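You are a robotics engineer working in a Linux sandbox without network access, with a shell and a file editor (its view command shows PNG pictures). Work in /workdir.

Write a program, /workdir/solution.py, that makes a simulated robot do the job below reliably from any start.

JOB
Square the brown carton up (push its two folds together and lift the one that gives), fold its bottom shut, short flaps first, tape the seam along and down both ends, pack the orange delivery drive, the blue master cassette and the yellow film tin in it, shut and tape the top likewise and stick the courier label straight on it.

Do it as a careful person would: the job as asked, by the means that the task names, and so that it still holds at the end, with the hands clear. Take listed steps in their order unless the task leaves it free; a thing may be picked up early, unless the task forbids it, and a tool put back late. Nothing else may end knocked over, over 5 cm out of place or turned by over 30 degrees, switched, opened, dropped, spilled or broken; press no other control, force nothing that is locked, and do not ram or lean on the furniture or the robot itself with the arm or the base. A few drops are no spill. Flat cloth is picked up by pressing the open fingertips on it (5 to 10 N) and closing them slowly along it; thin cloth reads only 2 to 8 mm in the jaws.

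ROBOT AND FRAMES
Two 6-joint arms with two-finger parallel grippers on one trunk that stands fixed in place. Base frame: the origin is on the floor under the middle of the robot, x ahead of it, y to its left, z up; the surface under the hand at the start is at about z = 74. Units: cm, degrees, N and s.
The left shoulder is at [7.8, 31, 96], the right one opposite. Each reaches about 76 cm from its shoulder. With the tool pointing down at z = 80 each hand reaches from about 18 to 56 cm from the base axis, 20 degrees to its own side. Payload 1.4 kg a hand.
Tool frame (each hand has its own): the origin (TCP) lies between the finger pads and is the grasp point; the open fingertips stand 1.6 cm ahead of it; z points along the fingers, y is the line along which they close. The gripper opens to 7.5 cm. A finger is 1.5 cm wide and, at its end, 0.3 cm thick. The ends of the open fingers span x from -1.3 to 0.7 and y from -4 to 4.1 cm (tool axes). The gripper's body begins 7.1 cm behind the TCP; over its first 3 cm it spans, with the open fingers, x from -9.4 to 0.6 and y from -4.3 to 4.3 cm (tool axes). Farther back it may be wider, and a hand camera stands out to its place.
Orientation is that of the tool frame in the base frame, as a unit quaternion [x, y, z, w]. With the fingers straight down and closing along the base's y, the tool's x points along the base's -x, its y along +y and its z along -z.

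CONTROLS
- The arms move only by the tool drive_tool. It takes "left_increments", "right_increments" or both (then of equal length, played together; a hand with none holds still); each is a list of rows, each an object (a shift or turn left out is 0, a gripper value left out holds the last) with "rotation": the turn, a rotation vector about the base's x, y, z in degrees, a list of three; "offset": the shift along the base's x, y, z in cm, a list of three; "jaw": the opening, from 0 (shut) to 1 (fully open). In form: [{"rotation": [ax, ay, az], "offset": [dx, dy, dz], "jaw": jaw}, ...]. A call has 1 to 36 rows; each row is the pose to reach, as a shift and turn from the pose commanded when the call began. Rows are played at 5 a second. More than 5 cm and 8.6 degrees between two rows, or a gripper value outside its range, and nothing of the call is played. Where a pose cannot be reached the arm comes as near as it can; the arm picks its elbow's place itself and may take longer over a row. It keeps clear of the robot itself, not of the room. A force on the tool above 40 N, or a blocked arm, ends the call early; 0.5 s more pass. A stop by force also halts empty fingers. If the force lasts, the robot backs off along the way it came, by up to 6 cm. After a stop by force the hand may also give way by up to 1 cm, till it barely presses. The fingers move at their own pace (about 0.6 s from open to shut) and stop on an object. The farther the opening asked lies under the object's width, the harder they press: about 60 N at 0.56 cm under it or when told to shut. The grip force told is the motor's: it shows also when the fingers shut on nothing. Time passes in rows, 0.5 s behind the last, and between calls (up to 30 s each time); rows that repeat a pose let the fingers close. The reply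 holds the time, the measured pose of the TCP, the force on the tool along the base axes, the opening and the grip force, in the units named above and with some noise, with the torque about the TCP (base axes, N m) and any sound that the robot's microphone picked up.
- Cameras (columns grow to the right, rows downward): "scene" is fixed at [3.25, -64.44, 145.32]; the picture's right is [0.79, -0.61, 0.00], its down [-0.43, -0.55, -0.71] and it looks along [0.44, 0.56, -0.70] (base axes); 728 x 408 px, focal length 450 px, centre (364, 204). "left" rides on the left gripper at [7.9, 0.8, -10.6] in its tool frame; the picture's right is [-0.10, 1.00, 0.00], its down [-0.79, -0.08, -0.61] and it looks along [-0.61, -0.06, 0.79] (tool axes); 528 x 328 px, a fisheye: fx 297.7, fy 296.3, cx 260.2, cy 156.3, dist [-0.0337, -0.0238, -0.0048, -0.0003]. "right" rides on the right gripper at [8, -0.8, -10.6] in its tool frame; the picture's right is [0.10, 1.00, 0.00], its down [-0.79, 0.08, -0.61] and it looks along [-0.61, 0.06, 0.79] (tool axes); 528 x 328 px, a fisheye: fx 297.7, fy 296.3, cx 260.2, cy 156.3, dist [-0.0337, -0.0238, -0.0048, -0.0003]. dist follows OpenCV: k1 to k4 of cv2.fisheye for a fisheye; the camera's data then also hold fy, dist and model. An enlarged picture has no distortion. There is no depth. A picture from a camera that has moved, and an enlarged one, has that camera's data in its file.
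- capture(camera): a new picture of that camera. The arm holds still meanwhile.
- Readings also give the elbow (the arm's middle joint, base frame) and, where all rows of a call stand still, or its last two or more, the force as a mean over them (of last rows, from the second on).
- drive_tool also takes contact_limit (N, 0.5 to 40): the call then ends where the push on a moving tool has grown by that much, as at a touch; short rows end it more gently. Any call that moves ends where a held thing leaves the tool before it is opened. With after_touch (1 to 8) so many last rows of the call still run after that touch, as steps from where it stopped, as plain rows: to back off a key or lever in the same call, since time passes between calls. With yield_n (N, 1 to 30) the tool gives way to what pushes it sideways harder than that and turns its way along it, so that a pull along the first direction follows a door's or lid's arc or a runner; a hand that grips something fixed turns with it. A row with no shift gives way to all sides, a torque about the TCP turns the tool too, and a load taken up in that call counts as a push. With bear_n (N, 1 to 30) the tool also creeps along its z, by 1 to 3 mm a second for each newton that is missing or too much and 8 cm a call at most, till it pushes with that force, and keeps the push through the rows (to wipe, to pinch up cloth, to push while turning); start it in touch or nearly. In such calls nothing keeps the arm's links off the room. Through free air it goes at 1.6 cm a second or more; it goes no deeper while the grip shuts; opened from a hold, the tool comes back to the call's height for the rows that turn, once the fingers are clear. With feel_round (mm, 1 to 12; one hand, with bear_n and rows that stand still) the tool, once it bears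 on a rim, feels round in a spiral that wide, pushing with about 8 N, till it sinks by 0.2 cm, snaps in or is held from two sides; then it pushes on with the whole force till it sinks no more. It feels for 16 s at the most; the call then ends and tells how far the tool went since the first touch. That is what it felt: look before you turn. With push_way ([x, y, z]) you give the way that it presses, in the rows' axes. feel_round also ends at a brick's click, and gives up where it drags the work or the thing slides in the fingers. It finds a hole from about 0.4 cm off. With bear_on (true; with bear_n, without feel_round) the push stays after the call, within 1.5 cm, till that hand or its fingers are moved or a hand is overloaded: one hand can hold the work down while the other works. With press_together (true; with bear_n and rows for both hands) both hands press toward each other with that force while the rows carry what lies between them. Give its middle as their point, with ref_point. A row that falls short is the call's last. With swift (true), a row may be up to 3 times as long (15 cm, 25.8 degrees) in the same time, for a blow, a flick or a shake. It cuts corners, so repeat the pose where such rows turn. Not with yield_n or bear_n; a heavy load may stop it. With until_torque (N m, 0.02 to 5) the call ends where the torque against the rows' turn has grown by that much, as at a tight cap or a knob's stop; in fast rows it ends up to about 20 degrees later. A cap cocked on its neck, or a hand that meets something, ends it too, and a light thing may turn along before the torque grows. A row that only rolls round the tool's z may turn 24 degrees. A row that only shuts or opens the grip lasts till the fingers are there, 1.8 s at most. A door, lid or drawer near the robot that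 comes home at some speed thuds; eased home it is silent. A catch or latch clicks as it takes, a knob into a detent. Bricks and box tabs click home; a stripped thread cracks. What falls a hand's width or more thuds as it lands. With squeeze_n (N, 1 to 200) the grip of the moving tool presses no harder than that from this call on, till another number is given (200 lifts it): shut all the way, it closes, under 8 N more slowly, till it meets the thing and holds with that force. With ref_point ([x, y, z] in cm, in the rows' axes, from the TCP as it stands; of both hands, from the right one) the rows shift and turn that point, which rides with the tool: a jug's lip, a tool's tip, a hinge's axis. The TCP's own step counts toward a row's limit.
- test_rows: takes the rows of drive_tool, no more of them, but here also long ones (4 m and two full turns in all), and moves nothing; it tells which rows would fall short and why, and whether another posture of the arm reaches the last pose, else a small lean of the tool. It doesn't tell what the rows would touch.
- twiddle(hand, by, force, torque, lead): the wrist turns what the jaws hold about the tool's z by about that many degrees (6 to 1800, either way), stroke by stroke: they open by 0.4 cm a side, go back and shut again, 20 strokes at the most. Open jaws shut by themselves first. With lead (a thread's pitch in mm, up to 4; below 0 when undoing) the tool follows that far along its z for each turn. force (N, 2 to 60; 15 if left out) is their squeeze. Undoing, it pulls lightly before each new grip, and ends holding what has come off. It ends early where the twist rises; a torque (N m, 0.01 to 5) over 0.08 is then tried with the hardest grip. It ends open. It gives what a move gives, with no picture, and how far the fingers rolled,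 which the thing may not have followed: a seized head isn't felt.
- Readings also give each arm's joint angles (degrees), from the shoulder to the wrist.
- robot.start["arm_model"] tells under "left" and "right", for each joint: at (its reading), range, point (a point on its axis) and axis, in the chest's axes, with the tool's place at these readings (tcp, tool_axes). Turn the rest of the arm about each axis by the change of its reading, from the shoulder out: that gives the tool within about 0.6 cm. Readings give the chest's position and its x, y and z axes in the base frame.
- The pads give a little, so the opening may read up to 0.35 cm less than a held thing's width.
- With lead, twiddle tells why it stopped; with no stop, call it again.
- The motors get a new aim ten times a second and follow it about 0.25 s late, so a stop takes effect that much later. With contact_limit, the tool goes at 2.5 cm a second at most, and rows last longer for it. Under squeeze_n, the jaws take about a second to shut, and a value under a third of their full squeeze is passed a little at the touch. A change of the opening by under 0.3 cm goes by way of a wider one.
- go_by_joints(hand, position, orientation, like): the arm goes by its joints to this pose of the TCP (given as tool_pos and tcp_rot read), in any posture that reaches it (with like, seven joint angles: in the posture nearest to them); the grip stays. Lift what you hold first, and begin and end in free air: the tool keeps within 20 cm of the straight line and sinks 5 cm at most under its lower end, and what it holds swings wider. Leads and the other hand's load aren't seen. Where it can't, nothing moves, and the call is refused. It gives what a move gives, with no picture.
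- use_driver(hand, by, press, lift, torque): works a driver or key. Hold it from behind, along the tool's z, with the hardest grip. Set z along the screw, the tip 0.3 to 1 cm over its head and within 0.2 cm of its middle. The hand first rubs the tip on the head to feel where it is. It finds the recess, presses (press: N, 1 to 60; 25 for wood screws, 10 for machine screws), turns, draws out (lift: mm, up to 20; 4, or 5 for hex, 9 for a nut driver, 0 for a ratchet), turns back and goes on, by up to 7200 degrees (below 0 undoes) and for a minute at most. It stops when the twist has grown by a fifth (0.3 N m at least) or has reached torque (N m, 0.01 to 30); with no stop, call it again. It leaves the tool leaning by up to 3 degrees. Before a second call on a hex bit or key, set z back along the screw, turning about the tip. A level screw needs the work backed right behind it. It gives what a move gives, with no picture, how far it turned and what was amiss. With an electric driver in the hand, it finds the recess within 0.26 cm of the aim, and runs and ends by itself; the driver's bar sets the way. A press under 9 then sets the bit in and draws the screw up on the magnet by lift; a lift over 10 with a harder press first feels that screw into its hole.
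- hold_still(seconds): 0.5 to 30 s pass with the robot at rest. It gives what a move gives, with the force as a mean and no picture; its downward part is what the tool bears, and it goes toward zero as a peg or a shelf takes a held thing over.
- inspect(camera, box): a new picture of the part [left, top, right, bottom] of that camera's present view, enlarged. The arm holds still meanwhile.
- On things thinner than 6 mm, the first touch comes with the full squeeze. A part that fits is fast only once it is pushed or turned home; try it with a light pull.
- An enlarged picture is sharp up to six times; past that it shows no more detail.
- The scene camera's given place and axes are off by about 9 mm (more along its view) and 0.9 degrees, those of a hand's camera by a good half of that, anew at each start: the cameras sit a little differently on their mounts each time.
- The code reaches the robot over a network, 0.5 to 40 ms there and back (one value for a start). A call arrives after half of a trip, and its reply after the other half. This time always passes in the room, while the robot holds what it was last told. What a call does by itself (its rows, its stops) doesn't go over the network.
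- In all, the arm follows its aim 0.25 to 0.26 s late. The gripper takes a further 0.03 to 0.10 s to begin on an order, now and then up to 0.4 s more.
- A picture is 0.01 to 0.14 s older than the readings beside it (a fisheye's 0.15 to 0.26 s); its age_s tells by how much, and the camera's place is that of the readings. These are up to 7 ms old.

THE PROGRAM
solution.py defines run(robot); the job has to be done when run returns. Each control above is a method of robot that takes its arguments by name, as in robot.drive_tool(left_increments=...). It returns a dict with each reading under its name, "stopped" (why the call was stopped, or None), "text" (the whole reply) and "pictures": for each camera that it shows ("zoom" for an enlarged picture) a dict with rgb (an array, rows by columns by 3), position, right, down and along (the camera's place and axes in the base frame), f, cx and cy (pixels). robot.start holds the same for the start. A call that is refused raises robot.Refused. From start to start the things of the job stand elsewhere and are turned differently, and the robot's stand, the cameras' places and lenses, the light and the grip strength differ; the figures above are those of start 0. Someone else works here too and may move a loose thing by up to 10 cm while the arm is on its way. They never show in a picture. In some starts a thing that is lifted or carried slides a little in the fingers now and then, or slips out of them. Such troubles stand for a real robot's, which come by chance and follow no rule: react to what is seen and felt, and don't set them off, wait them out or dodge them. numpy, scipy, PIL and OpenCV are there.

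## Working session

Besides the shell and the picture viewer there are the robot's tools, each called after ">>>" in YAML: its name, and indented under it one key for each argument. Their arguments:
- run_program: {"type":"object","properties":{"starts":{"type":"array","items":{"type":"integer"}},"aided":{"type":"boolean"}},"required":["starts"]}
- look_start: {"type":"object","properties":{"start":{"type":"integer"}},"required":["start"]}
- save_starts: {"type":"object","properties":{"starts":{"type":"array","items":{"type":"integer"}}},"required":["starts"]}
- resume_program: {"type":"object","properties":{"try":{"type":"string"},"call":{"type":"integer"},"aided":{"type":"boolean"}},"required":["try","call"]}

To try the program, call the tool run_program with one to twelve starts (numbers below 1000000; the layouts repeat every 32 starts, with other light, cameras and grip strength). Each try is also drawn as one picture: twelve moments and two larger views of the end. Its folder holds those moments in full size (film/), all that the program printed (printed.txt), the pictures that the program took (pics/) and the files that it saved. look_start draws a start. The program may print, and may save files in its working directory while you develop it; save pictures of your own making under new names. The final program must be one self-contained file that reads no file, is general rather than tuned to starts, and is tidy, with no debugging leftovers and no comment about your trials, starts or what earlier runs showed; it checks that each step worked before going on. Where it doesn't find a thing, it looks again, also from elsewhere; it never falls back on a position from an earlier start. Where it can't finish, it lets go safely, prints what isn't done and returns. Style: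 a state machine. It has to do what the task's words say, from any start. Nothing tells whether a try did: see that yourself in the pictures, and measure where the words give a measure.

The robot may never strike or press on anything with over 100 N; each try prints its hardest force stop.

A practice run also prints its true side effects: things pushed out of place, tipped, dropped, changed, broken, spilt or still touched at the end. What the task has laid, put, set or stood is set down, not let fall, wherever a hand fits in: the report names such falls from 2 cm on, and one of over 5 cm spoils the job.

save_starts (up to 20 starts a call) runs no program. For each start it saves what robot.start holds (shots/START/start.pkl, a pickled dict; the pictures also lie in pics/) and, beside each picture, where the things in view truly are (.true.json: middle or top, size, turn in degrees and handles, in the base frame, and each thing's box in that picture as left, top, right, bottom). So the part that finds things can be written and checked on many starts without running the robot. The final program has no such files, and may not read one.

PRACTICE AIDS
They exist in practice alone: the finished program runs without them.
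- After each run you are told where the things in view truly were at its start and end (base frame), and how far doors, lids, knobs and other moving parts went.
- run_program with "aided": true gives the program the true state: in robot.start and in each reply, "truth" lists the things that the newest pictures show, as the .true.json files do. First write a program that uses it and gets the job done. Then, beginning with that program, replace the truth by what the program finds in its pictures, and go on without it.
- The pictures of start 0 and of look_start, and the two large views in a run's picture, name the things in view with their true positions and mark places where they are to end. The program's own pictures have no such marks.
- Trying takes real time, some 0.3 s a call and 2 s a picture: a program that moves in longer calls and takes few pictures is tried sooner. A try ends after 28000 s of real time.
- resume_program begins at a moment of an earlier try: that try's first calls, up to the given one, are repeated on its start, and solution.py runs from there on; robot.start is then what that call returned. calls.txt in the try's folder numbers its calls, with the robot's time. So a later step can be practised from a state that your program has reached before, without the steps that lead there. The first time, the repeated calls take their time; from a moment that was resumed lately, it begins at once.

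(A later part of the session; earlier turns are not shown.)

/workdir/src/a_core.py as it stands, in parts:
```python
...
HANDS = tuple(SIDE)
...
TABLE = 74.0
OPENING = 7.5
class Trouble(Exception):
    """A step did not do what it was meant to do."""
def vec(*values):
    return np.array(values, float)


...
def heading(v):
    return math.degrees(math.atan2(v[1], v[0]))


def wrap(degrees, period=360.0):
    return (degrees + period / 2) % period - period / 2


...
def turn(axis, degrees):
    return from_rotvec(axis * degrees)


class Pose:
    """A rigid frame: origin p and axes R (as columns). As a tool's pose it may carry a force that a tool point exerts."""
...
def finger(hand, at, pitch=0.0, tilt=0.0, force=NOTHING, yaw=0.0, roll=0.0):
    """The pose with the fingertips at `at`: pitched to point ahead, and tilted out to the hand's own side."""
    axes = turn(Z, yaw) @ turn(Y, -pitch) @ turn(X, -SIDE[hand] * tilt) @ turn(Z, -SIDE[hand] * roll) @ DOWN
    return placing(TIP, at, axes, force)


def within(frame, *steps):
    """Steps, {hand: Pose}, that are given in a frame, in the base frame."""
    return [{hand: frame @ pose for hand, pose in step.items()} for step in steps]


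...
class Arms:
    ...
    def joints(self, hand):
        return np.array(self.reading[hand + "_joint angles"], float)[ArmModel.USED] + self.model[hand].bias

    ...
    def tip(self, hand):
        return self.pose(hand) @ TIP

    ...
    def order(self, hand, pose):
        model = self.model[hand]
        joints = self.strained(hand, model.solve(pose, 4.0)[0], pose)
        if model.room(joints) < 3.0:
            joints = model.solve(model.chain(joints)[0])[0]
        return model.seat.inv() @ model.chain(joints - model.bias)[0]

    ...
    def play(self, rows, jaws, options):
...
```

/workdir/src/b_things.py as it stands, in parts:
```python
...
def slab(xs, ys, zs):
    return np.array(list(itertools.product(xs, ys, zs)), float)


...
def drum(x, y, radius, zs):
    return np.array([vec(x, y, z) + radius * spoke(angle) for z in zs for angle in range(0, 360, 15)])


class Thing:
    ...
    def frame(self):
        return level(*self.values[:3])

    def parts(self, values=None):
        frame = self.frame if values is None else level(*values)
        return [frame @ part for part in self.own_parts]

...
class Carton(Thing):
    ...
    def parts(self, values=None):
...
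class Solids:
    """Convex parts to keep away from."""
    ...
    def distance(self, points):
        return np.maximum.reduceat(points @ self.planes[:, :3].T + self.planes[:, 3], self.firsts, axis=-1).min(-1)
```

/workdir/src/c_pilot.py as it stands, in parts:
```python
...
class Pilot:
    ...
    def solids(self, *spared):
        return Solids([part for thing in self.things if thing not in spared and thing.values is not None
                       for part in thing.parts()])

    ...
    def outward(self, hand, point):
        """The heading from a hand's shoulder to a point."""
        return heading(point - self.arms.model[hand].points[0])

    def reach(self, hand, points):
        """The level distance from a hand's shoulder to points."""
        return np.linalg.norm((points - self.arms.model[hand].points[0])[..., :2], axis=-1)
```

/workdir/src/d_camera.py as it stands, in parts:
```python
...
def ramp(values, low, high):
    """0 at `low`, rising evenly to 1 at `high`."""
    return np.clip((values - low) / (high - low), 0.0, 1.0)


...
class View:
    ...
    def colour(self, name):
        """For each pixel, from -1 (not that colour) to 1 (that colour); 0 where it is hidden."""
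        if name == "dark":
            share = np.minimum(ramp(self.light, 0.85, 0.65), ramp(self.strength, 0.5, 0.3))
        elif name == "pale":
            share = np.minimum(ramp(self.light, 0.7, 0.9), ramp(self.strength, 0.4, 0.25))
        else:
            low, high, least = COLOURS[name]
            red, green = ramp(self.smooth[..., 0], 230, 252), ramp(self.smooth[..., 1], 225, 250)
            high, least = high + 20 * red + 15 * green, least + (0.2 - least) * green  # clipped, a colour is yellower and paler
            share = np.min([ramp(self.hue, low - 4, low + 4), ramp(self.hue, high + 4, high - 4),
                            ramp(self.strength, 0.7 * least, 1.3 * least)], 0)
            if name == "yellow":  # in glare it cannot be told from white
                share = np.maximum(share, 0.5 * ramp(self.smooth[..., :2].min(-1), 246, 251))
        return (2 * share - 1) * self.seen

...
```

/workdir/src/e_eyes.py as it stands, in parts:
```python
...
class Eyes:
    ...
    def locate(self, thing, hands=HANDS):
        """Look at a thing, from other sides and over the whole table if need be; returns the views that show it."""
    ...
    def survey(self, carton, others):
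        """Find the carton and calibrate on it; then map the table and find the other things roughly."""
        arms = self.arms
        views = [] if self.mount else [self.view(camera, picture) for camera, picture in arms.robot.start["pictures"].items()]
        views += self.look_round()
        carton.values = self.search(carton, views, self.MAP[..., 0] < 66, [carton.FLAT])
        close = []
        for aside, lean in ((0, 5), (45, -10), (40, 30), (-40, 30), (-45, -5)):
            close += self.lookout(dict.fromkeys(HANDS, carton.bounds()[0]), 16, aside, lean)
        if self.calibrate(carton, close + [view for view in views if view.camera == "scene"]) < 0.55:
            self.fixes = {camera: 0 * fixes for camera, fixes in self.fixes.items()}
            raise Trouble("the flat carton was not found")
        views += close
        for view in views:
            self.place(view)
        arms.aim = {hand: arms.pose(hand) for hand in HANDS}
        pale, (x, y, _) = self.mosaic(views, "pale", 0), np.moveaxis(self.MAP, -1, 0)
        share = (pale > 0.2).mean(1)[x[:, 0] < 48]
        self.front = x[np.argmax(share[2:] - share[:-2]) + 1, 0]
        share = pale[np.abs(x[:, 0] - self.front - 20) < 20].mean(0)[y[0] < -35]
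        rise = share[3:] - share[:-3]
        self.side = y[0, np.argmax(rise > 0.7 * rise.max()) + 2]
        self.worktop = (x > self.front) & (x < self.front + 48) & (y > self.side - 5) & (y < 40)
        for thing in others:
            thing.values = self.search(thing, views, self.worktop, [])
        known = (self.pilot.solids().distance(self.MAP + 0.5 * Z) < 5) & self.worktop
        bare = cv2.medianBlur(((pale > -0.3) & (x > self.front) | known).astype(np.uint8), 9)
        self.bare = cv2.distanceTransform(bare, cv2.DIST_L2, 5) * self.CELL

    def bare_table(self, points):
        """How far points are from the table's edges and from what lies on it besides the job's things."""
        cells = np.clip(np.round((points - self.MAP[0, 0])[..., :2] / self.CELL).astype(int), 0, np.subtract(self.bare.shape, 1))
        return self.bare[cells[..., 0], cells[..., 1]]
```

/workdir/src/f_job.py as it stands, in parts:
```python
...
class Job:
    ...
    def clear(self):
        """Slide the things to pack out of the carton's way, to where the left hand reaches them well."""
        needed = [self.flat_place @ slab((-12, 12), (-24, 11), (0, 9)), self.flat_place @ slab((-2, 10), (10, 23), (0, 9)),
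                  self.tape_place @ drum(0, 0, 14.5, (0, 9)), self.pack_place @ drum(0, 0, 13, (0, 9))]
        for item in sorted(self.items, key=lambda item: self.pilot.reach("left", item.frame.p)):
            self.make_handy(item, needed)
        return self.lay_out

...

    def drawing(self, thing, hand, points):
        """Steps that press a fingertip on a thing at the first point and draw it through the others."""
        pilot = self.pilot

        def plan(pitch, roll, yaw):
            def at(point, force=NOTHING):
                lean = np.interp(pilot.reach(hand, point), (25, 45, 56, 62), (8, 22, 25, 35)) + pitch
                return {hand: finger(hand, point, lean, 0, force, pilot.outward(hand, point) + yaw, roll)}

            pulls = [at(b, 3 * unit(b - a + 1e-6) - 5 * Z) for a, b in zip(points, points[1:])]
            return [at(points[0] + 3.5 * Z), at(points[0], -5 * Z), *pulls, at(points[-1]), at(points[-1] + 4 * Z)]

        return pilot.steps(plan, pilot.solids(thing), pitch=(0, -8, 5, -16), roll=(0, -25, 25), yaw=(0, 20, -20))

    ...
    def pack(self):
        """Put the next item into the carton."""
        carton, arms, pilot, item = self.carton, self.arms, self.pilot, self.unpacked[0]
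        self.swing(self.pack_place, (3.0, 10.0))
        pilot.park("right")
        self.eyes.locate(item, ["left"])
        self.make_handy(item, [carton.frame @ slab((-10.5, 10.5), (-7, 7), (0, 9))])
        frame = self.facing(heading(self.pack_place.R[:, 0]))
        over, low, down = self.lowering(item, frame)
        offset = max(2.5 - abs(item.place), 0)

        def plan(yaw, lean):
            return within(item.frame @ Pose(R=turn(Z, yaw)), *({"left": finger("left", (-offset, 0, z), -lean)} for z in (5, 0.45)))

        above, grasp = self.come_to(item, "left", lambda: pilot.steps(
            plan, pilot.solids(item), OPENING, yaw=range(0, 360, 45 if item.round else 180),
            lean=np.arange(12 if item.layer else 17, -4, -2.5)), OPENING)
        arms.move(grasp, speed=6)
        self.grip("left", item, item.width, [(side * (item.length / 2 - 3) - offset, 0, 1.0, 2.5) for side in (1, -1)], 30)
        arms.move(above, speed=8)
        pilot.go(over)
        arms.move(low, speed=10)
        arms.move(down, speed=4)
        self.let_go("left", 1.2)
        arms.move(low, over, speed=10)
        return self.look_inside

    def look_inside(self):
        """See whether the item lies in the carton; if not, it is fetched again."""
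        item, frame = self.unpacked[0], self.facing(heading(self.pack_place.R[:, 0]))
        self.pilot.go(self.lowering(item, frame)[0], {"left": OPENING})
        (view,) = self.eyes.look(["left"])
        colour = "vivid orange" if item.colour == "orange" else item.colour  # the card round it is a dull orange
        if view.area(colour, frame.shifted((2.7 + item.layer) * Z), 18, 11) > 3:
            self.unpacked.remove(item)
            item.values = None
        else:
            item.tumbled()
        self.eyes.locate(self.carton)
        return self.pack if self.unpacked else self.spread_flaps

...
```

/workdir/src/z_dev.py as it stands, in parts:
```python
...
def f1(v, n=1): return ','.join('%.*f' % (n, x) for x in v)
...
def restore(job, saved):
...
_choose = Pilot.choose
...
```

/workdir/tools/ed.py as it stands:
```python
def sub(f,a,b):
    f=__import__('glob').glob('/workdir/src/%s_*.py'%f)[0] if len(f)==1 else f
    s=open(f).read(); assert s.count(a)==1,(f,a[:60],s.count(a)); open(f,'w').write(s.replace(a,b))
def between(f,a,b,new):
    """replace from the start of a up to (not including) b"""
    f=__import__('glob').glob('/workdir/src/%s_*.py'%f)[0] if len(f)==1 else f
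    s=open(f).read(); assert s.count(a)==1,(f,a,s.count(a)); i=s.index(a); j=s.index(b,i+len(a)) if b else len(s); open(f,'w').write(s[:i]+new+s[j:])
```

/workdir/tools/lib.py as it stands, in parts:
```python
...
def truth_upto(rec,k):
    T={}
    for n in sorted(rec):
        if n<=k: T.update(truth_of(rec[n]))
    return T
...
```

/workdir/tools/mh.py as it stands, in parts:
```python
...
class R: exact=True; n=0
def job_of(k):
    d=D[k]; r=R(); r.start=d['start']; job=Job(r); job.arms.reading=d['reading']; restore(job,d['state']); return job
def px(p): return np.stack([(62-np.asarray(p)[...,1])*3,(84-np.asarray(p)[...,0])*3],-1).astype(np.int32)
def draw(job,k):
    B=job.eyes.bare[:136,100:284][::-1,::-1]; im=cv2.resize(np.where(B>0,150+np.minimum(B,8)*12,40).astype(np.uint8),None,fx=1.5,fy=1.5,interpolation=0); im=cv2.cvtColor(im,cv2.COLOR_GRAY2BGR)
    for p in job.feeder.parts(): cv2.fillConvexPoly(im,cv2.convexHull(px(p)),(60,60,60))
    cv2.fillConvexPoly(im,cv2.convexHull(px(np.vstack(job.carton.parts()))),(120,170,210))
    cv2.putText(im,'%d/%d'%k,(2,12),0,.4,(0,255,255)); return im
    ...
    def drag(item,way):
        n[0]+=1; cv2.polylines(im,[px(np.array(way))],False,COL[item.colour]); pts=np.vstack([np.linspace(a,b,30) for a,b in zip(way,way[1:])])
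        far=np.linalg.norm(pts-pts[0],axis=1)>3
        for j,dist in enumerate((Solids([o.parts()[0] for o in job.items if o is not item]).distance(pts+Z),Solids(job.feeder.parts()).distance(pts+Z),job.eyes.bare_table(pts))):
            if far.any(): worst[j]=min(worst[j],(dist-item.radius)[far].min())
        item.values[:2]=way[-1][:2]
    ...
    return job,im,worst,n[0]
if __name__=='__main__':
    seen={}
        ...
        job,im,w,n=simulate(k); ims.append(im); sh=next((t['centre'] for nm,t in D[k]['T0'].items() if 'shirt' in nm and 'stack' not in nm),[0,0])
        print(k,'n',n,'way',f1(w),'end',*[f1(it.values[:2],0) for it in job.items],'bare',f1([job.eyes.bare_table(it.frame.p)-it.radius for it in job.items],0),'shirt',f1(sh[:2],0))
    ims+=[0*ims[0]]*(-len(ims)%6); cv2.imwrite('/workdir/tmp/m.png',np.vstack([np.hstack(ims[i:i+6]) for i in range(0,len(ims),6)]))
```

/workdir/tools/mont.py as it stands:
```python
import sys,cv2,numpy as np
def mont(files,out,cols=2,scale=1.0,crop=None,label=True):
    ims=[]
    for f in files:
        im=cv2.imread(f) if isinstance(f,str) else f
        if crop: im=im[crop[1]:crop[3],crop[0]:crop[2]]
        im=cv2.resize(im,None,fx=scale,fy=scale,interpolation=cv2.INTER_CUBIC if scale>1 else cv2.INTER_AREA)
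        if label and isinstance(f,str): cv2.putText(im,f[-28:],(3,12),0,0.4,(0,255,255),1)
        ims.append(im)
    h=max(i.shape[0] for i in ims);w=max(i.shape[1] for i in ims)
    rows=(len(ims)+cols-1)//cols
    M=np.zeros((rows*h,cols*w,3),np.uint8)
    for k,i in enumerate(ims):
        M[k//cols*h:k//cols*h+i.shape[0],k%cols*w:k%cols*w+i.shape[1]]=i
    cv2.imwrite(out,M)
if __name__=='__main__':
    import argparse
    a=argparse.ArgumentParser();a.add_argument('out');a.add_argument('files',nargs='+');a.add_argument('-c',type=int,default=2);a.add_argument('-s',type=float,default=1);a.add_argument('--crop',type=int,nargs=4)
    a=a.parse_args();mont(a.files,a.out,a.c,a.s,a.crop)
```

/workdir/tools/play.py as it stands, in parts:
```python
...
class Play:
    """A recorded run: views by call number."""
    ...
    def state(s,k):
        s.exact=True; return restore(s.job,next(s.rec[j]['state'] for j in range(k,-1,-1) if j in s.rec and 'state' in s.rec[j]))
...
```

View /workdir/tmp/m.png

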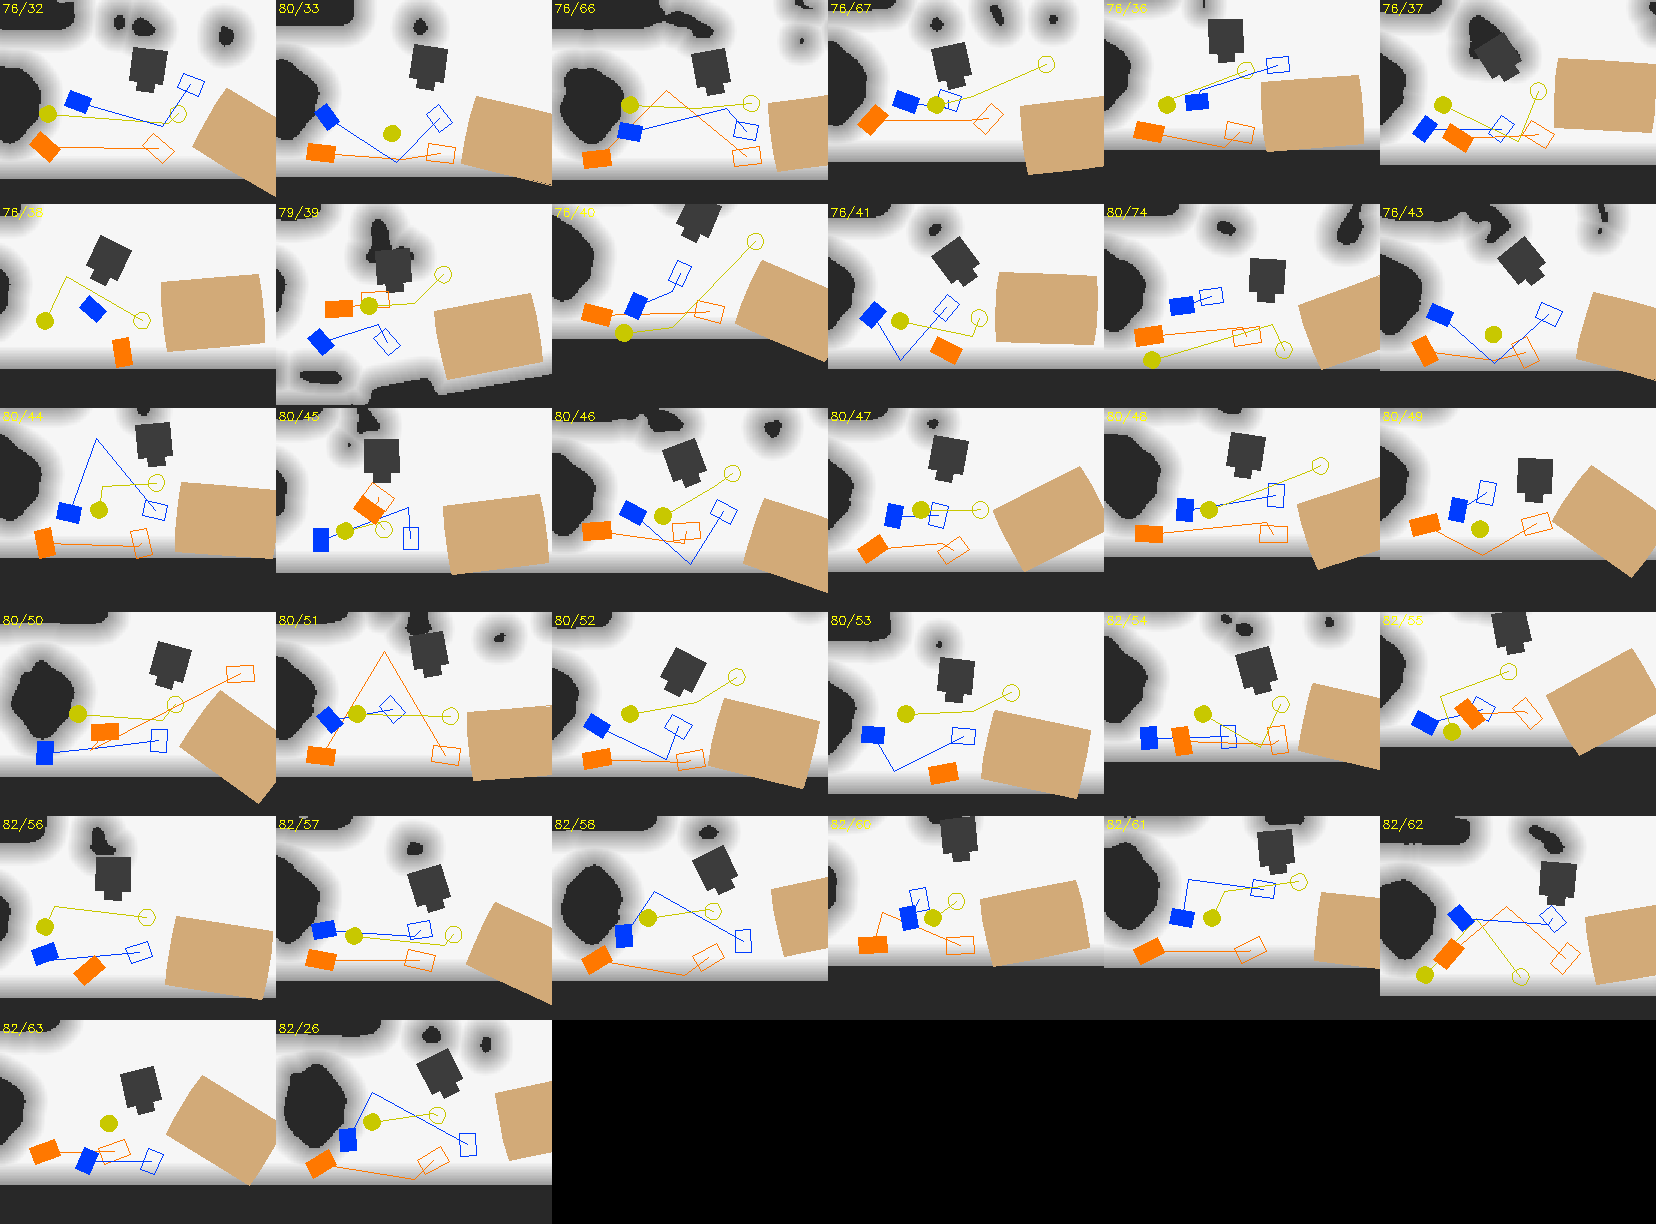

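```bash
cd /workdir && cat > tmp/e.py <<'E'
import sys; sys.path.insert(0,'tools')
from ed import *
between('f','''        for item in sorted(self.items, key=lambda item: self.pilot.reach("left", item.frame.p)):''','    def drawing(self',
'''
        def lanes(order):
            """The cost of sliding the things, the first of them last; and the room that each has to leave to those after it."""
            total, rooms = 0.0, [needed]
            for count, item in enumerate(order):
                cost, way = self.slide_way(item, rooms[-1], order[:count])
                ends = [point + drum(0, 0, item.radius + 0.5, (0, 9))[::2] for point in way]
                total, rooms = total + cost, rooms + [rooms[-1] + [np.vstack(ends[:2]), np.vstack(ends[1:])]]
            return total, list(zip(order, rooms))

        _, slides = min(map(lanes, itertools.permutations(self.items)), key=lambda option: option[0])
        for item, room in reversed(slides):
            self.make_handy(item, room)
        return self.lay_out

    def make_handy(self, item, needed):
        for tries in range(6):
            _, way = self.slide_way(item, needed, [other for other in self.unpacked if other is not item])
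            if np.linalg.norm(way[-1] - way[0]) < 2.0 + tries:
                return
            self.drag(item, way)
            self.eyes.locate(item, ["left"])
        raise Trouble(f"the {item.name} could not be slid within reach")

    def slide_way(self, item, needed, others):
        """A way with one turn to a handy place outside the needed room, clear of what else lies on the table; and its cost."""
        begin, needed, feeder = item.frame.p, Solids(needed), Solids(self.feeder.parts())
        neighbours, carton = Solids([other.parts()[0] for other in others]), Solids(self.carton.parts())

        def crowding(points):
            return [item.radius + 1 - feeder.distance(points + Z), item.radius + 1 - neighbours.distance(points + Z),
                    max(item.radius, 4) + 1.5 - self.eyes.bare_table(points),
                    max(29, self.eyes.front + item.radius - 1) - points[..., 0]]

        def faults(points, spare):
            lacks = crowding(points) + [item.radius - needed.distance(points + Z), self.pilot.reach("left", points) - 46]
            return 8 * (np.maximum(np.add(lacks, spare), 0) ** 2).sum(0)

        if faults(begin, 0.0) == 0:
            return 0.0, [begin] * 3
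        grid = slab(range(22, 75), range(-20, 48), [TABLE])
        goal = grid[np.argmin(faults(grid, 1.5) + np.linalg.norm(grid - begin, axis=1))]
        turns, costs = grid[::3], 10 + faults(goal, 1.5)
        for end in (begin, goal):
            points = end + np.linspace(0, 1, 12)[:, None, None] * (turns - end)
            lacks = np.maximum(crowding(points) + [item.radius - carton.distance(points + 0.5 * Z)], 0)
            costs = costs + np.linalg.norm(turns - end, axis=1) * (1 + np.tensordot((3, 1, 1, 1, 1), lacks ** 2, 1).mean(0))
        return costs.min(), [begin, turns[costs.argmin()], goal]

''')
sub('e',"((pale > -0.3) & (x > self.front) | known)","((pale > -0.3) | (x < self.front + 3) | known)")
sub('e',"How far points are from the table's edges and from what lies on it besides the job's things.","How far points are from what lies on the table besides the job's things.")
sub('d','''            if name == "yellow":''','''            if name == "vivid orange":  # card in deep shadow is as strong in colour
                share = np.minimum(share, ramp(self.light, 0.3, 0.5))
            if name == "yellow":''')
sub('f',"18, 11) > 3:","18, 11) > 0.12 * item.length * item.width:")
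sub('tools/mh.py',"restore(job,d['state']); return job","restore(job,d['state']); E=job.eyes; E.bare=cv2.distanceTransform(cv2.medianBlur(((E.bare>0)|(E.MAP[...,0]<E.front+3)).astype(np.uint8),9),cv2.DIST_L2,5)*.5; return job")
sub('tools/mh.py',"im=cv2.cvtColor(im,cv2.COLOR_GRAY2BGR)","im[int((84-job.eyes.front)*3):]=90; im=cv2.cvtColor(im,cv2.COLOR_GRAY2BGR)")
E
python3 tmp/e.py; cat tools/lib.py | head -12; time python3 tools/mh.py
```

```text
import glob as _g
for _f in sorted(_g.glob('/workdir/'+__import__('os').environ.get('SRC','src')+'/*.py')): exec(compile(open(_f).read(),_f,'exec'))
import json
def load_start(n):
    d=pickle.load(open(f'/workdir/shots/{n}/start.pkl','rb')); T={}
    for c in ['scene','left','right']:
        for t in json.load(open(f'/workdir/shots/{n}/pics/000_{c}.true.json'))['things']: T[t['name'].replace('brown carton ','').replace('brown ','')]=t
    return d,T
def rundir(n): return glob.glob('/workdir/runs/%03d_start%d'%n if isinstance(n,tuple) else '/workdir/runs/%03d_*'%n)[0]
def load_rec(n): return {r['n']:r for r in pickle.load(open(rundir(n)+'/rec.pkl','rb'))}
def load_pic(n,k,rec=None):
    r=(rec or load_rec(n))[k]; p=dict(next(iter(r['reply']['pictures'].values())))
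(76, 32) n 3 way 4.1,0.8,9.0 end 31,29 36,20 50,26 bare 19,28,18 shirt 48,56
(80, 33) n 3 way 1.0,7.5,9.0 end 31,33 43,25 33,21 bare 16,22,26 shirt 48,56
(76, 66) n 3 way 1.8,0.8,6.6 end 32,22 49,29 46,20 bare 16,7,14 shirt 48,46
(76, 67) n 3 way 2.3,0.9,9.0 end 35,23 48,24 50,34 bare 25,24,11 shirt 53,56
(76, 36) n 3 way 2.9,0.2,9.0 end 40,27 49,39 51,29 bare 25,14,21 shirt 58,61
(76, 37) n 3 way 2.7,2.9,9.0 end 35,23 50,26 43,32 bare 24,11,17 shirt 53,61
(76, 38) n 1 way 1.9,6.9,9.0 end 34,21 44,24 49,31 bare 36,34,24 shirt 0,0
(79, 39) n 2 way 2.0,1.0,9.0 end 50,36 49,26 38,25 bare 10,13,10 shirt 0,0
(76, 40) n 3 way 2.0,0.5,6.1 end 50,32 42,38 48,45 bare 14,17,6 shirt 63,56
(76, 41) n 3 way 2.5,4.0,9.0 end 35,30 33,20 49,28 bare 23,35,21 shirt 0,0
(80, 74) n 3 way 2.2,4.7,9.0 end 41,22 32,19 50,32 bare 24,32,13 shirt 53,56
(76, 43) n 3 way 0.7,8.1,9.0 end 35,34 44,27 35,22 bare 15,20,25 shirt 0,0
(80, 44) n 3 way 1.9,0.6,9.0 end 39,29 49,35 51,26 bare 20,13,19 shirt 58,56
(80, 45) n 3 way 1.8,1.6,9.0 end 50,35 43,28 35,22 bare 19,30,36 shirt 0,0
(80, 46) n 3 way 1.9,0.6,9.0 end 43,32 51,27 34,22 bare 13,19,26 shirt 0,0
(80, 47) n 3 way -0.4,7.4,9.0 end 36,30 38,20 49,28 bare 23,35,23 shirt 53,61
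(80, 48) n 3 way 0.5,1.1,7.4 end 39,28 50,24 50,34 bare 18,19,7 shirt 58,51
(80, 49) n 3 way 2.3,0.8,9.0 end 49,25 40,31 50,37 bare 24,24,13 shirt 0,0
(80, 50) n 3 way 3.0,-0.7,4.1 end 50,27 32,19 34,43 bare 6,24,4 shirt 53,46
(80, 51) n 3 way 0.7,1.9,7.2 end 42,29 50,24 50,38 bare 17,23,7 shirt 53,56
(80, 52) n 3 way 1.3,0.0,9.0 end 34,36 50,24 36,22 bare 19,27,30 shirt 53,61
(80, 53) n 3 way 2.6,0.8,9.0 end 31,33 49,24 36,22 bare 20,26,29 shirt 0,0
(82, 54) n 3 way 1.6,4.7,9.0 end 39,27 50,23 50,34 bare 22,24,12 shirt 58,56
(82, 55) n 3 way -0.6,6.3,9.0 end 51,32 41,28 46,43 bare 19,30,13 shirt 63,61
(82, 56) n 2 way 2.6,2.2,9.0 end 32,32 50,28 30,20 bare 25,18,38 shirt 0,0
(82, 57) n 3 way 1.1,2.1,9.0 end 36,30 35,20 46,22 bare 18,29,22 shirt 0,0
(82, 58) n 3 way 0.0,0.4,7.0 end 35,23 40,32 48,26 bare 16,9,10 shirt 53,46
(82, 60) n 3 way 2.1,9.0,9.0 end 39,27 50,24 50,34 bare 31,29,22 shirt 58,66
(82, 61) n 3 way 1.5,0.9,5.4 end 39,29 50,24 50,34 bare 16,18,7 shirt 58,51
(82, 62) n 3 way 1.0,1.1,5.9 end 39,25 31,19 50,33 bare 15,26,6 shirt 48,51
(82, 63) n 2 way 1.1,6.7,9.0 end 41,32 49,26 34,22 bare 19,26,31 shirt 53,61
(82, 26) n 3 way -0.2,0.8,6.9 end 35,23 40,32 48,26 bare 17,9,9 shirt 53,46
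real	0m25.335s
user	0m45.608s
sys	0m4.357s
```

View /workdir/tmp/m.png

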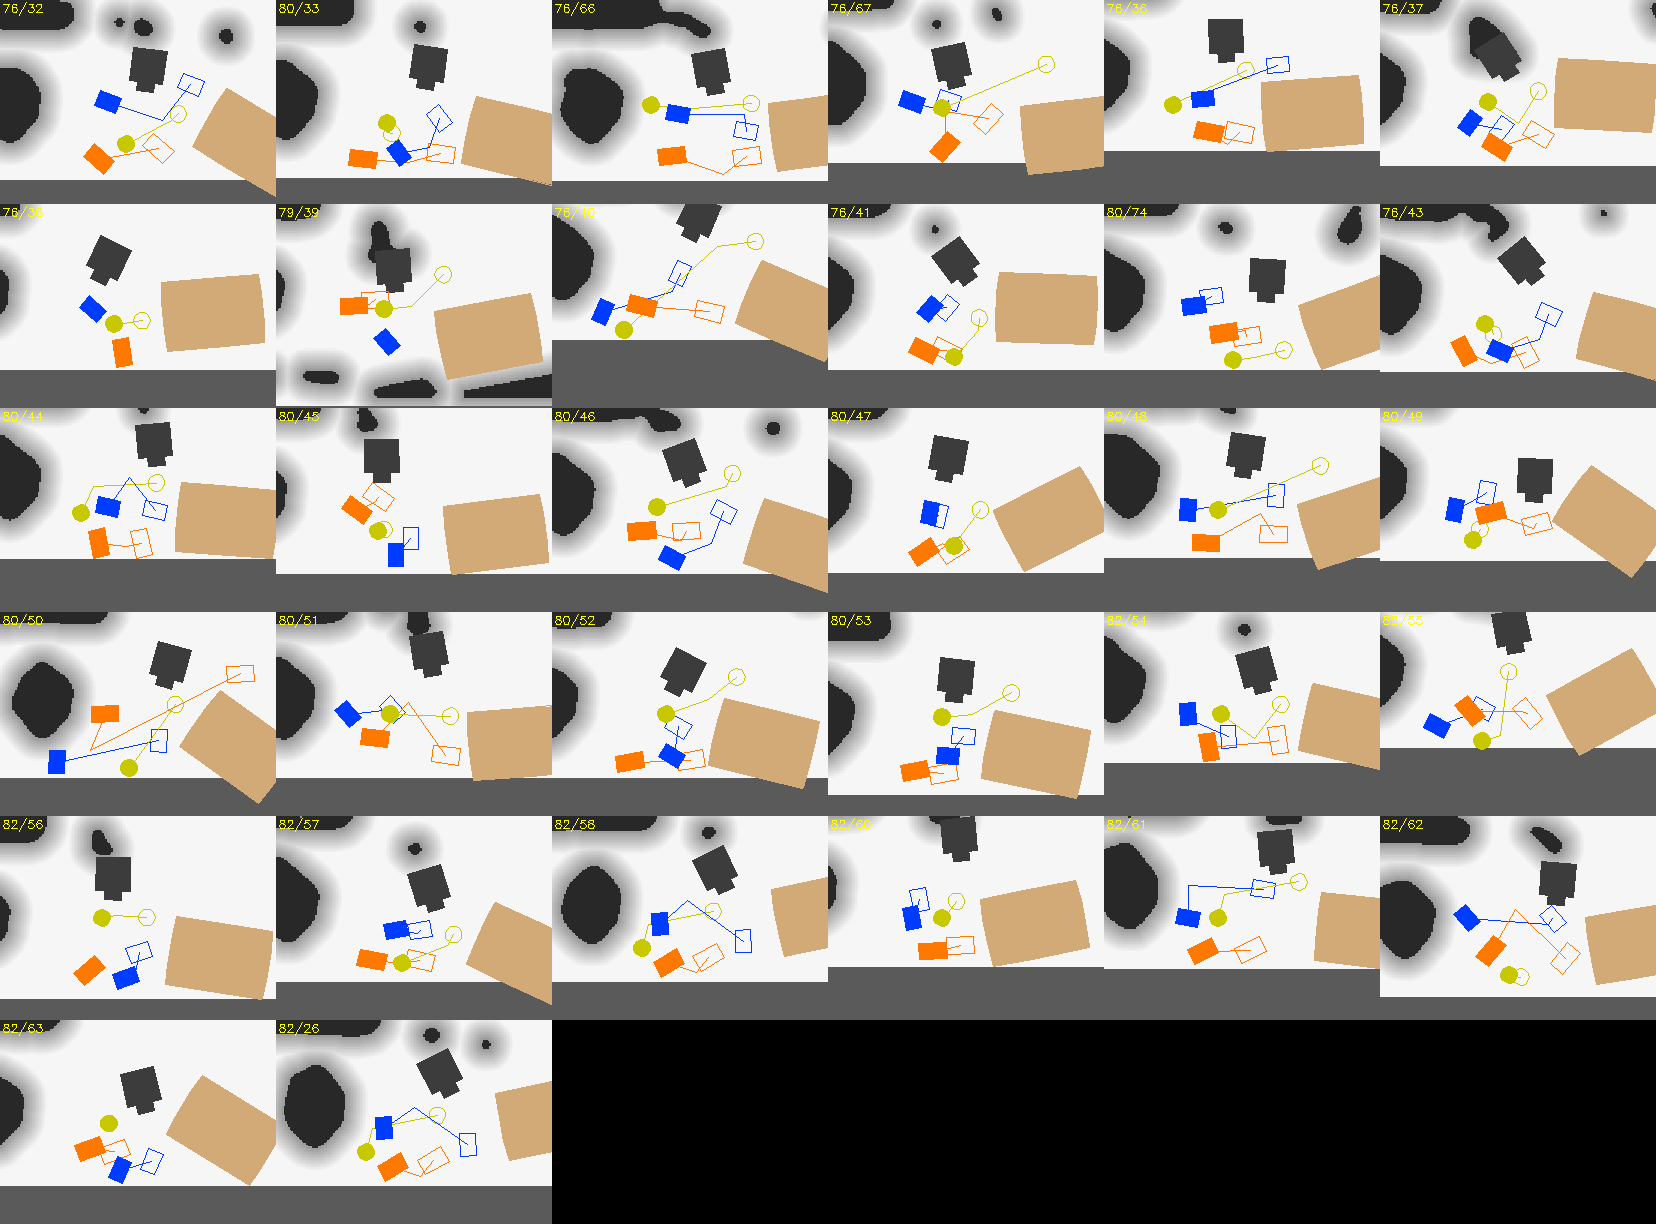

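```bash
cd /workdir && grep -n "def slide_way" -A3 src/f_job.py
```

```text
310:    def slide_way(self, item, needed, others):
311-        """A way with one turn to a handy place outside the needed room, clear of what else lies on the table; and its cost."""
312-        begin, needed, feeder = item.frame.p, Solids(needed), Solids(self.feeder.parts())
313-        neighbours, carton = Solids([other.parts()[0] for other in others]), Solids(self.carton.parts())
```

```bash
cd /workdir && cat > tmp/e.py <<'E'
import sys; sys.path.insert(0,'tools')
from ed import *
sub('f',"self.pack_place @ drum(0, 0, 13, (0, 9))]","self.pack_place @ drum(0, 0, 17, (0, 9))]")
sub('f',"slab((-10.5, 10.5), (-7, 7), (0, 9))])","slab((-13, 13), (-9.5, 9.5), (0, 9))])")
sub('tools/mh.py',"'shirt',f1(sh[:2],0))","'grasp',f1(grasps(job)))")
sub('tools/mh.py',"if __name__","""def grasps(job):
    c=job.carton; c.lying=False; c.floored=True; c.values=vec(*job.pack_place.p[:2],heading(job.pack_place.R[:,0]),90); out=[]
    for item in job.items:
        offset=max(2.5-abs(item.place),0)
        def plan(yaw,lean): return within(item.frame @ Pose(R=turn(Z, yaw)), *({"left": finger("left", (-offset, 0, z), -lean)} for z in (5, 0.45)))
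        out.append(_choose(job.pilot,plan,job.pilot.solids(item),OPENING,yaw=range(0, 360, 45 if item.round else 180),lean=np.arange(12 if item.layer else 17, -4, -2.5))[1])
    return out
if __name__""")
E
python3 tmp/e.py; time python3 tools/mh.py
```

```text
(76, 32) n 3 way 2.5,0.8,9.0 end 31,30 39,24 50,26 bare 18,24,18 grasp 1.5,1.5,1.5
(80, 33) n 3 way 1.1,5.7,9.0 end 31,33 42,35 46,26 bare 16,12,18 grasp 1.5,1.5,1.4
(76, 66) n 3 way 0.8,-0.4,9.0 end 30,25 40,24 50,23 bare 15,13,11 grasp 1.5,1.5,1.5
(76, 67) n 3 way 0.5,1.2,7.5 end 45,27 34,24 49,38 bare 19,28,8 grasp 1.5,1.5,1.5
(76, 36) n 3 way 2.5,0.2,9.0 end 40,31 49,38 51,28 bare 22,15,22 grasp 1.5,1.5,1.5
(76, 37) n 3 way 2.3,2.9,9.0 end 35,27 50,26 45,34 bare 24,11,16 grasp 1.5,1.5,1.5
(76, 38) n 2 way 1.8,6.9,9.0 end 34,27 44,24 49,31 bare 31,34,24 grasp 1.5,1.2,1.4
(79, 39) n 3 way 2.7,1.0,9.0 end 50,36 49,26 36,26 bare 10,13,8 grasp 1.5,0.8,1.5
(76, 40) n 3 way -0.1,5.5,5.9 end 46,46 41,33 50,34 bare 6,21,13 grasp 1.5,1.5,1.5
(76, 41) n 3 way 0.5,3.5,9.0 end 35,34 40,26 50,28 bare 20,27,20 grasp 1.5,1.4,1.5
(80, 74) n 3 way 2.0,3.8,9.0 end 40,33 33,24 51,27 bare 13,27,17 grasp 1.5,1.5,1.5
(76, 43) n 3 way 2.4,7.4,9.0 end 34,32 44,35 48,26 bare 17,12,19 grasp 1.5,1.5,1.5
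(80, 44) n 3 way 1.9,0.6,9.0 end 40,31 49,38 51,28 bare 18,10,17 grasp 1.5,1.5,1.1
(80, 45) n 3 way 2.0,1.3,9.0 end 50,38 45,29 35,26 bare 16,28,32 grasp 1.5,1.5,1.5
(80, 46) n 3 way 3.2,0.5,8.5 end 49,35 50,24 39,26 bare 8,22,20 grasp 1.5,1.5,1.5
(80, 47) n 3 way -0.4,7.5,9.0 end 36,34 38,24 48,28 bare 20,31,23 grasp 1.5,1.1,1.5
(80, 48) n 3 way 0.9,0.9,3.8 end 39,32 50,28 50,38 bare 15,15,4 grasp 1.5,1.5,1.5
(80, 49) n 3 way 2.0,3.8,9.0 end 39,31 47,37 50,28 bare 22,16,22 grasp 1.2,1.5,1.5
(80, 50) n 3 way 1.4,-0.7,4.1 end 50,27 32,23 34,43 bare 6,20,4 grasp 1.5,1.5,1.5
(80, 51) n 3 way 0.2,0.9,9.0 end 36,27 50,24 50,35 bare 21,23,10 grasp 1.5,1.5,1.5
(80, 52) n 3 way 1.3,0.0,9.0 end 34,36 50,24 41,26 bare 19,27,25 grasp 1.5,1.1,1.3
(80, 53) n 3 way 2.0,0.8,9.0 end 31,34 49,24 42,30 bare 19,26,20 grasp 1.5,0.0,1.5
(82, 54) n 3 way 1.9,4.7,8.6 end 39,31 50,27 50,37 bare 19,20,9 grasp 1.5,1.5,1.5
(82, 55) n 3 way -0.6,6.3,9.0 end 51,35 41,32 46,47 bare 16,27,10 grasp 1.5,1.5,1.5
(82, 56) n 3 way 1.7,2.2,9.0 end 32,37 50,28 36,26 bare 20,18,30 grasp 1.5,0.8,1.5
(82, 57) n 3 way 0.9,2.1,9.0 end 36,27 49,21 47,30 bare 20,20,15 grasp 1.4,1.3,1.5
(82, 58) n 3 way 0.4,0.4,4.5 end 36,27 44,34 50,26 bare 13,5,9 grasp 1.1,1.5,1.5
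(82, 60) n 3 way 3.1,9.0,9.0 end 39,31 50,27 50,38 bare 27,29,18 grasp 1.5,1.4,1.5
(82, 61) n 3 way 1.4,0.9,3.3 end 39,32 50,27 50,37 bare 14,15,4 grasp 1.5,1.4,1.5
(82, 62) n 3 way 2.3,1.0,7.6 end 44,26 30,22 33,32 bare 13,24,12 grasp 1.5,1.5,1.5
(82, 63) n 2 way 0.8,6.4,9.0 end 45,35 49,26 37,26 bare 15,26,27 grasp 1.5,1.5,1.4
(82, 26) n 3 way 2.6,-0.3,4.8 end 36,27 44,34 50,26 bare 13,5,9 grasp 1.1,1.5,1.5
real	0m28.467s
user	0m50.248s
sys	0m4.675s
```

```bash
cd /workdir && cut -c1-220 runs/082_start59/log.txt; cat runs/082_start59/shares.txt | tail -12; python3 - <<'E'
exec(open('/workdir/tools/play.py').read())
P=Play(82,59); P.state(999)
for k in range(88,130):
    r=P.rec.get(k)
    if not r: continue
    if r['name'] in('drive_tool','go_by_joints'):
        y=P.A.reading=r['reply']; print(k,r['name'][:5],[len(r['args'].get(h+'_increments',[])) for h in HANDS],*['%s %s J%s F%s'%(h[0],f1(P.A.tip(h)-74*Z,0),f1(P.A.joints(h)[1:4],0),f1(y[h+'_force'],0)) for h in HANDS], 'STOP' if y['stopped'] else '')
    elif r['name']=='capture': print(k,'cap',f1(truth_upto(P.rec,k)['blue master cassette']['centre']))
E
```

```text
  #44 see feeder  0.46 err 0.1,-0.4,0.5
#53 t56 == survey  box 45.8,-17.5,74.6 y4 r0 p90 th2
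#66 t71 == turn_gun  box 45.8,-17.5,74.6 y4 r0 p90 th2
#66 t71 == plan  box 45.8,-17.5,74.6 y4 r0 p90 th2
  front 38 flat 46,-1 tape 46,-3 -33 pack 47,12 60
  ROOM -3.2 drawing.plan {'pitch': 5, 'roll': -25, 'yaw': 0}
  ROOM -2.8 drawing.plan {'pitch': 5, 'roll': -25, 'yaw': 0}
  ROOM -5.0 drag.plan.pinching {'pitch': 53, 'share': 1.0}
  #105 see cassette  0.40 err 6.1,-0.6,-87.8
  #108 see cassette NO 0.00 err 2.9,-8.6,72.2
  ROOM -4.8 drag.plan.pinching {'pitch': 53, 'share': 1.0}
  #119 see cassette  0.44 err 2.8,-0.9,7.3
  ROOM -8.2 drag.plan.pinching {'pitch': 53, 'share': 1.0}
  #120 stopped: stopped in row 14 (left hand): the force on the tool passed its limit at 40 N (the readings are from after the stop); the commanded pose is now the measured one
!! #120 clear: stopped in row 14 (left hand): the force on the tool passed its limit at 40 N (the readings are from after the stop); the commanded pose is now the measured one
#120 t138     box 45.8,-17.5,74.6 y4 r0 p90 th2
  #126 stopped: stopped in row 2 (left hand): the force on the tool passed its limit at 40 N (the readings are from after the stop); the commanded pose is now the measured one
!! #126 recover: stopped in row 2 (left hand): the force on the tool passed its limit at 40 N (the readings are from after the stop); the commanded pose is now the measured one
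#126 t144     box 45.8,-17.5,74.6 y4 r0 p90 th2
  #131 stopped: stopped in row 2 (left hand): the force on the tool passed its limit at 40 N (the readings are from after the stop); the commanded pose is now the measured one
!! #131 recover: stopped in row 2 (left hand): the force on the tool passed its limit at 40 N (the readings are from after the stop); the commanded pose is now the measured one
#131 t150     box 45.8,-17.5,74.6 y4 r0 p90 th2
  #135 stopped: stopped in row 2 (left hand): the force on the tool passed its limit at 40 N (the readings are from after the stop); the commanded pose is now the measured one
!! #135 recover: stopped in row 2 (left hand): the force on the tool passed its limit at 40 N (the readings are from after the stop); the commanded pose is now the measured one
#135 t153     box 45.8,-17.5,74.6 y4 r0 p90 th2
!! #135 Not done: clear and the steps after it.
cpu 20
70 delivery drive 0.94 0.0,-0.4,0.8
80 delivery drive 0.80 0.6,0.2,-0.7
83 film tin 0.97 0.4,-0.3,0.0
92 film tin 0.89 0.4,0.0,-0.0
95 master cassette 0.82 0.3,-0.6,0.4
98 master cassette 0.89 0.6,-0.3,0.3
102 master cassette 0.85 0.5,-0.7,0.3
105 master cassette 0.40 6.1,-0.6,-87.8
108 master cassette 0.00 2.9,-8.6,72.2
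111 master cassette 0.78 0.4,-0.7,0.1
116 master cassette 0.79 0.4,-0.7,0.1
119 master cassette 0.44 2.8,-0.9,7.3
88 drive [1, 0] l 49,36,2 J37,105,16 F1,-0,3 r 35,-36,21 J1,107,58 F1,-0,-1 
89 drive [2, 0] l 48,36,5 J34,103,23 F3,0,-1 r 35,-36,21 J1,107,58 F1,0,1 
90 drive [2, 0] l 44,35,9 J31,94,47 F1,-1,-2 r 35,-36,21 J1,107,58 F0,0,1 
92 cap 64.7,5.9,74.8
93 drive [8, 0] l 56,5,5 J56,65,32 F-6,4,0 r 35,-36,21 J1,107,58 F1,0,0 
95 cap 64.7,5.9,74.8
96 drive [4, 0] l 63,5,5 J67,48,31 F-9,3,1 r 35,-36,21 J1,107,58 F-1,1,0 
98 cap 64.7,5.9,74.8
99 drive [4, 0] l 64,6,4 J64,57,21 F-6,2,-0 r 35,-36,21 J1,107,58 F0,-0,0 
100 drive [3, 0] l 56,9,9 J48,72,32 F5,-2,-1 r 35,-36,21 J1,107,58 F1,-1,0 
102 cap 64.7,5.9,74.8
103 drive [8, 0] l 64,5,6 J80,24,47 F-5,4,0 r 35,-36,21 J1,107,58 F1,0,0 
105 cap 64.7,5.9,74.8
106 drive [8, 0] l 69,5,5 J70,47,14 F8,-4,1 r 35,-36,21 J1,107,58 F1,0,0 
108 cap 64.7,5.9,74.8
109 drive [3, 0] l 61,9,7 J50,76,15 F7,-2,-1 r 35,-36,21 J1,107,58 F1,-0,1 
111 cap 64.7,5.9,74.8
112 drive [5, 0] l 55,17,12 J49,59,57 F-2,0,-2 r 35,-36,21 J1,107,58 F0,-1,-0 
114 cap 64.7,5.9,74.8
116 cap 64.7,5.9,74.8
117 drive [12, 0] l 62,6,3 J85,19,53 F-8,5,2 r 35,-36,21 J1,107,58 F0,-0,0 
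119 cap 64.7,5.9,74.8
120 drive [17, 0] l 64,5,0 J82,29,39 F5,-2,-2 r 35,-36,21 J1,107,58 F0,0,-0 STOP
121 drive [0, 1] l 64,5,0 J83,26,40 F1,-0,-1 r 35,-36,21 J1,107,58 F0,0,-1 
122 drive [0, 3] l 64,4,1 J82,27,39 F6,-2,2 r 35,-35,25 J0,98,67 F1,-0,-0 
123 drive [1, 0] l 65,4,2 J81,28,37 F5,-1,-2 r 35,-36,25 J0,98,67 F-1,0,-1 
124 drive [3, 0] l 65,5,7 J75,29,41 F-6,1,-0 r 35,-36,25 J0,98,67 F1,-0,-1 
125 drive [3, 0] l 63,6,8 J74,28,48 F-34,9,-7 r 35,-36,25 J0,98,67 F-1,-1,-1 
126 drive [2, 0] l 61,6,4 J76,30,52 F6,-1,-1 r 35,-36,25 J0,98,67 F-1,1,-0 STOP
127 drive [0, 1] l 60,7,4 J77,28,53 F8,-3,-1 r 35,-36,25 J0,98,67 F1,1,-0 
128 drive [1, 0] l 61,6,6 J75,28,53 F5,-2,-0 r 35,-36,25 J0,98,67 F0,0,0 
129 drive [4, 0] l 58,8,5 J76,25,64 F-33,8,-6 r 35,-36,25 J0,98,67 F-1,1,-1 
```

```bash
cd /workdir; grep -H "pinching" runs/0[6-8]*/log.txt | sed 's/runs.//; s/.log.txt: *//; s/drag.plan.pinching//' | cut -c1-80 | awk '{k=$1; sub(/ROOM/,"",k); a[k]=a[k]" "$2} END{for(k in a)print k,a[k]}' | sort; python3 - <<'E'
import sys; sys.argv=['x']; __name__='x'
exec(open('/workdir/tools/mh.py').read())
seen={k[1]%32:k for k in D}
for l,k in sorted(seen.items()):
    j=job_of(k)
    for it in j.items:
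        r=[j.pilot.reach(h,it.frame.p) for h in HANDS]
        if r[0]>57: print(l,it.name[-4:],f1(r,0),'yaw off %.0f'%wrap(it.values[2]-j.pilot.outward(HANDS[int(r[0]>max(r[1],62))],it.frame.p),180),end=' | ')
E
```

```text
074_start40  -1.1 -4.8 -6.9 -3.7 -5.1
076_start40  -1.1 -5.1 -2.9 -4.2
082_start59  -5.0 -4.8 -8.2
0 ette 59,57 yaw off -79 | 3  tin 70,60 yaw off -53 | 4 ette 62,66 yaw off -61 | 7  tin 59,65 yaw off 24 | 8  tin 75,70 yaw off 39 | 14  tin 63,65 yaw off -63 | 16  tin 71,62 yaw off -72 | 18 rive 75,59 yaw off 81 | 20  tin 64,64 yaw off 34 | 21  tin 59,60 yaw off 30 | 23  tin 59,76 yaw off 47 | 29  tin 65,62 yaw off -35 | 29 ette 58,66 yaw off -78 | 
```

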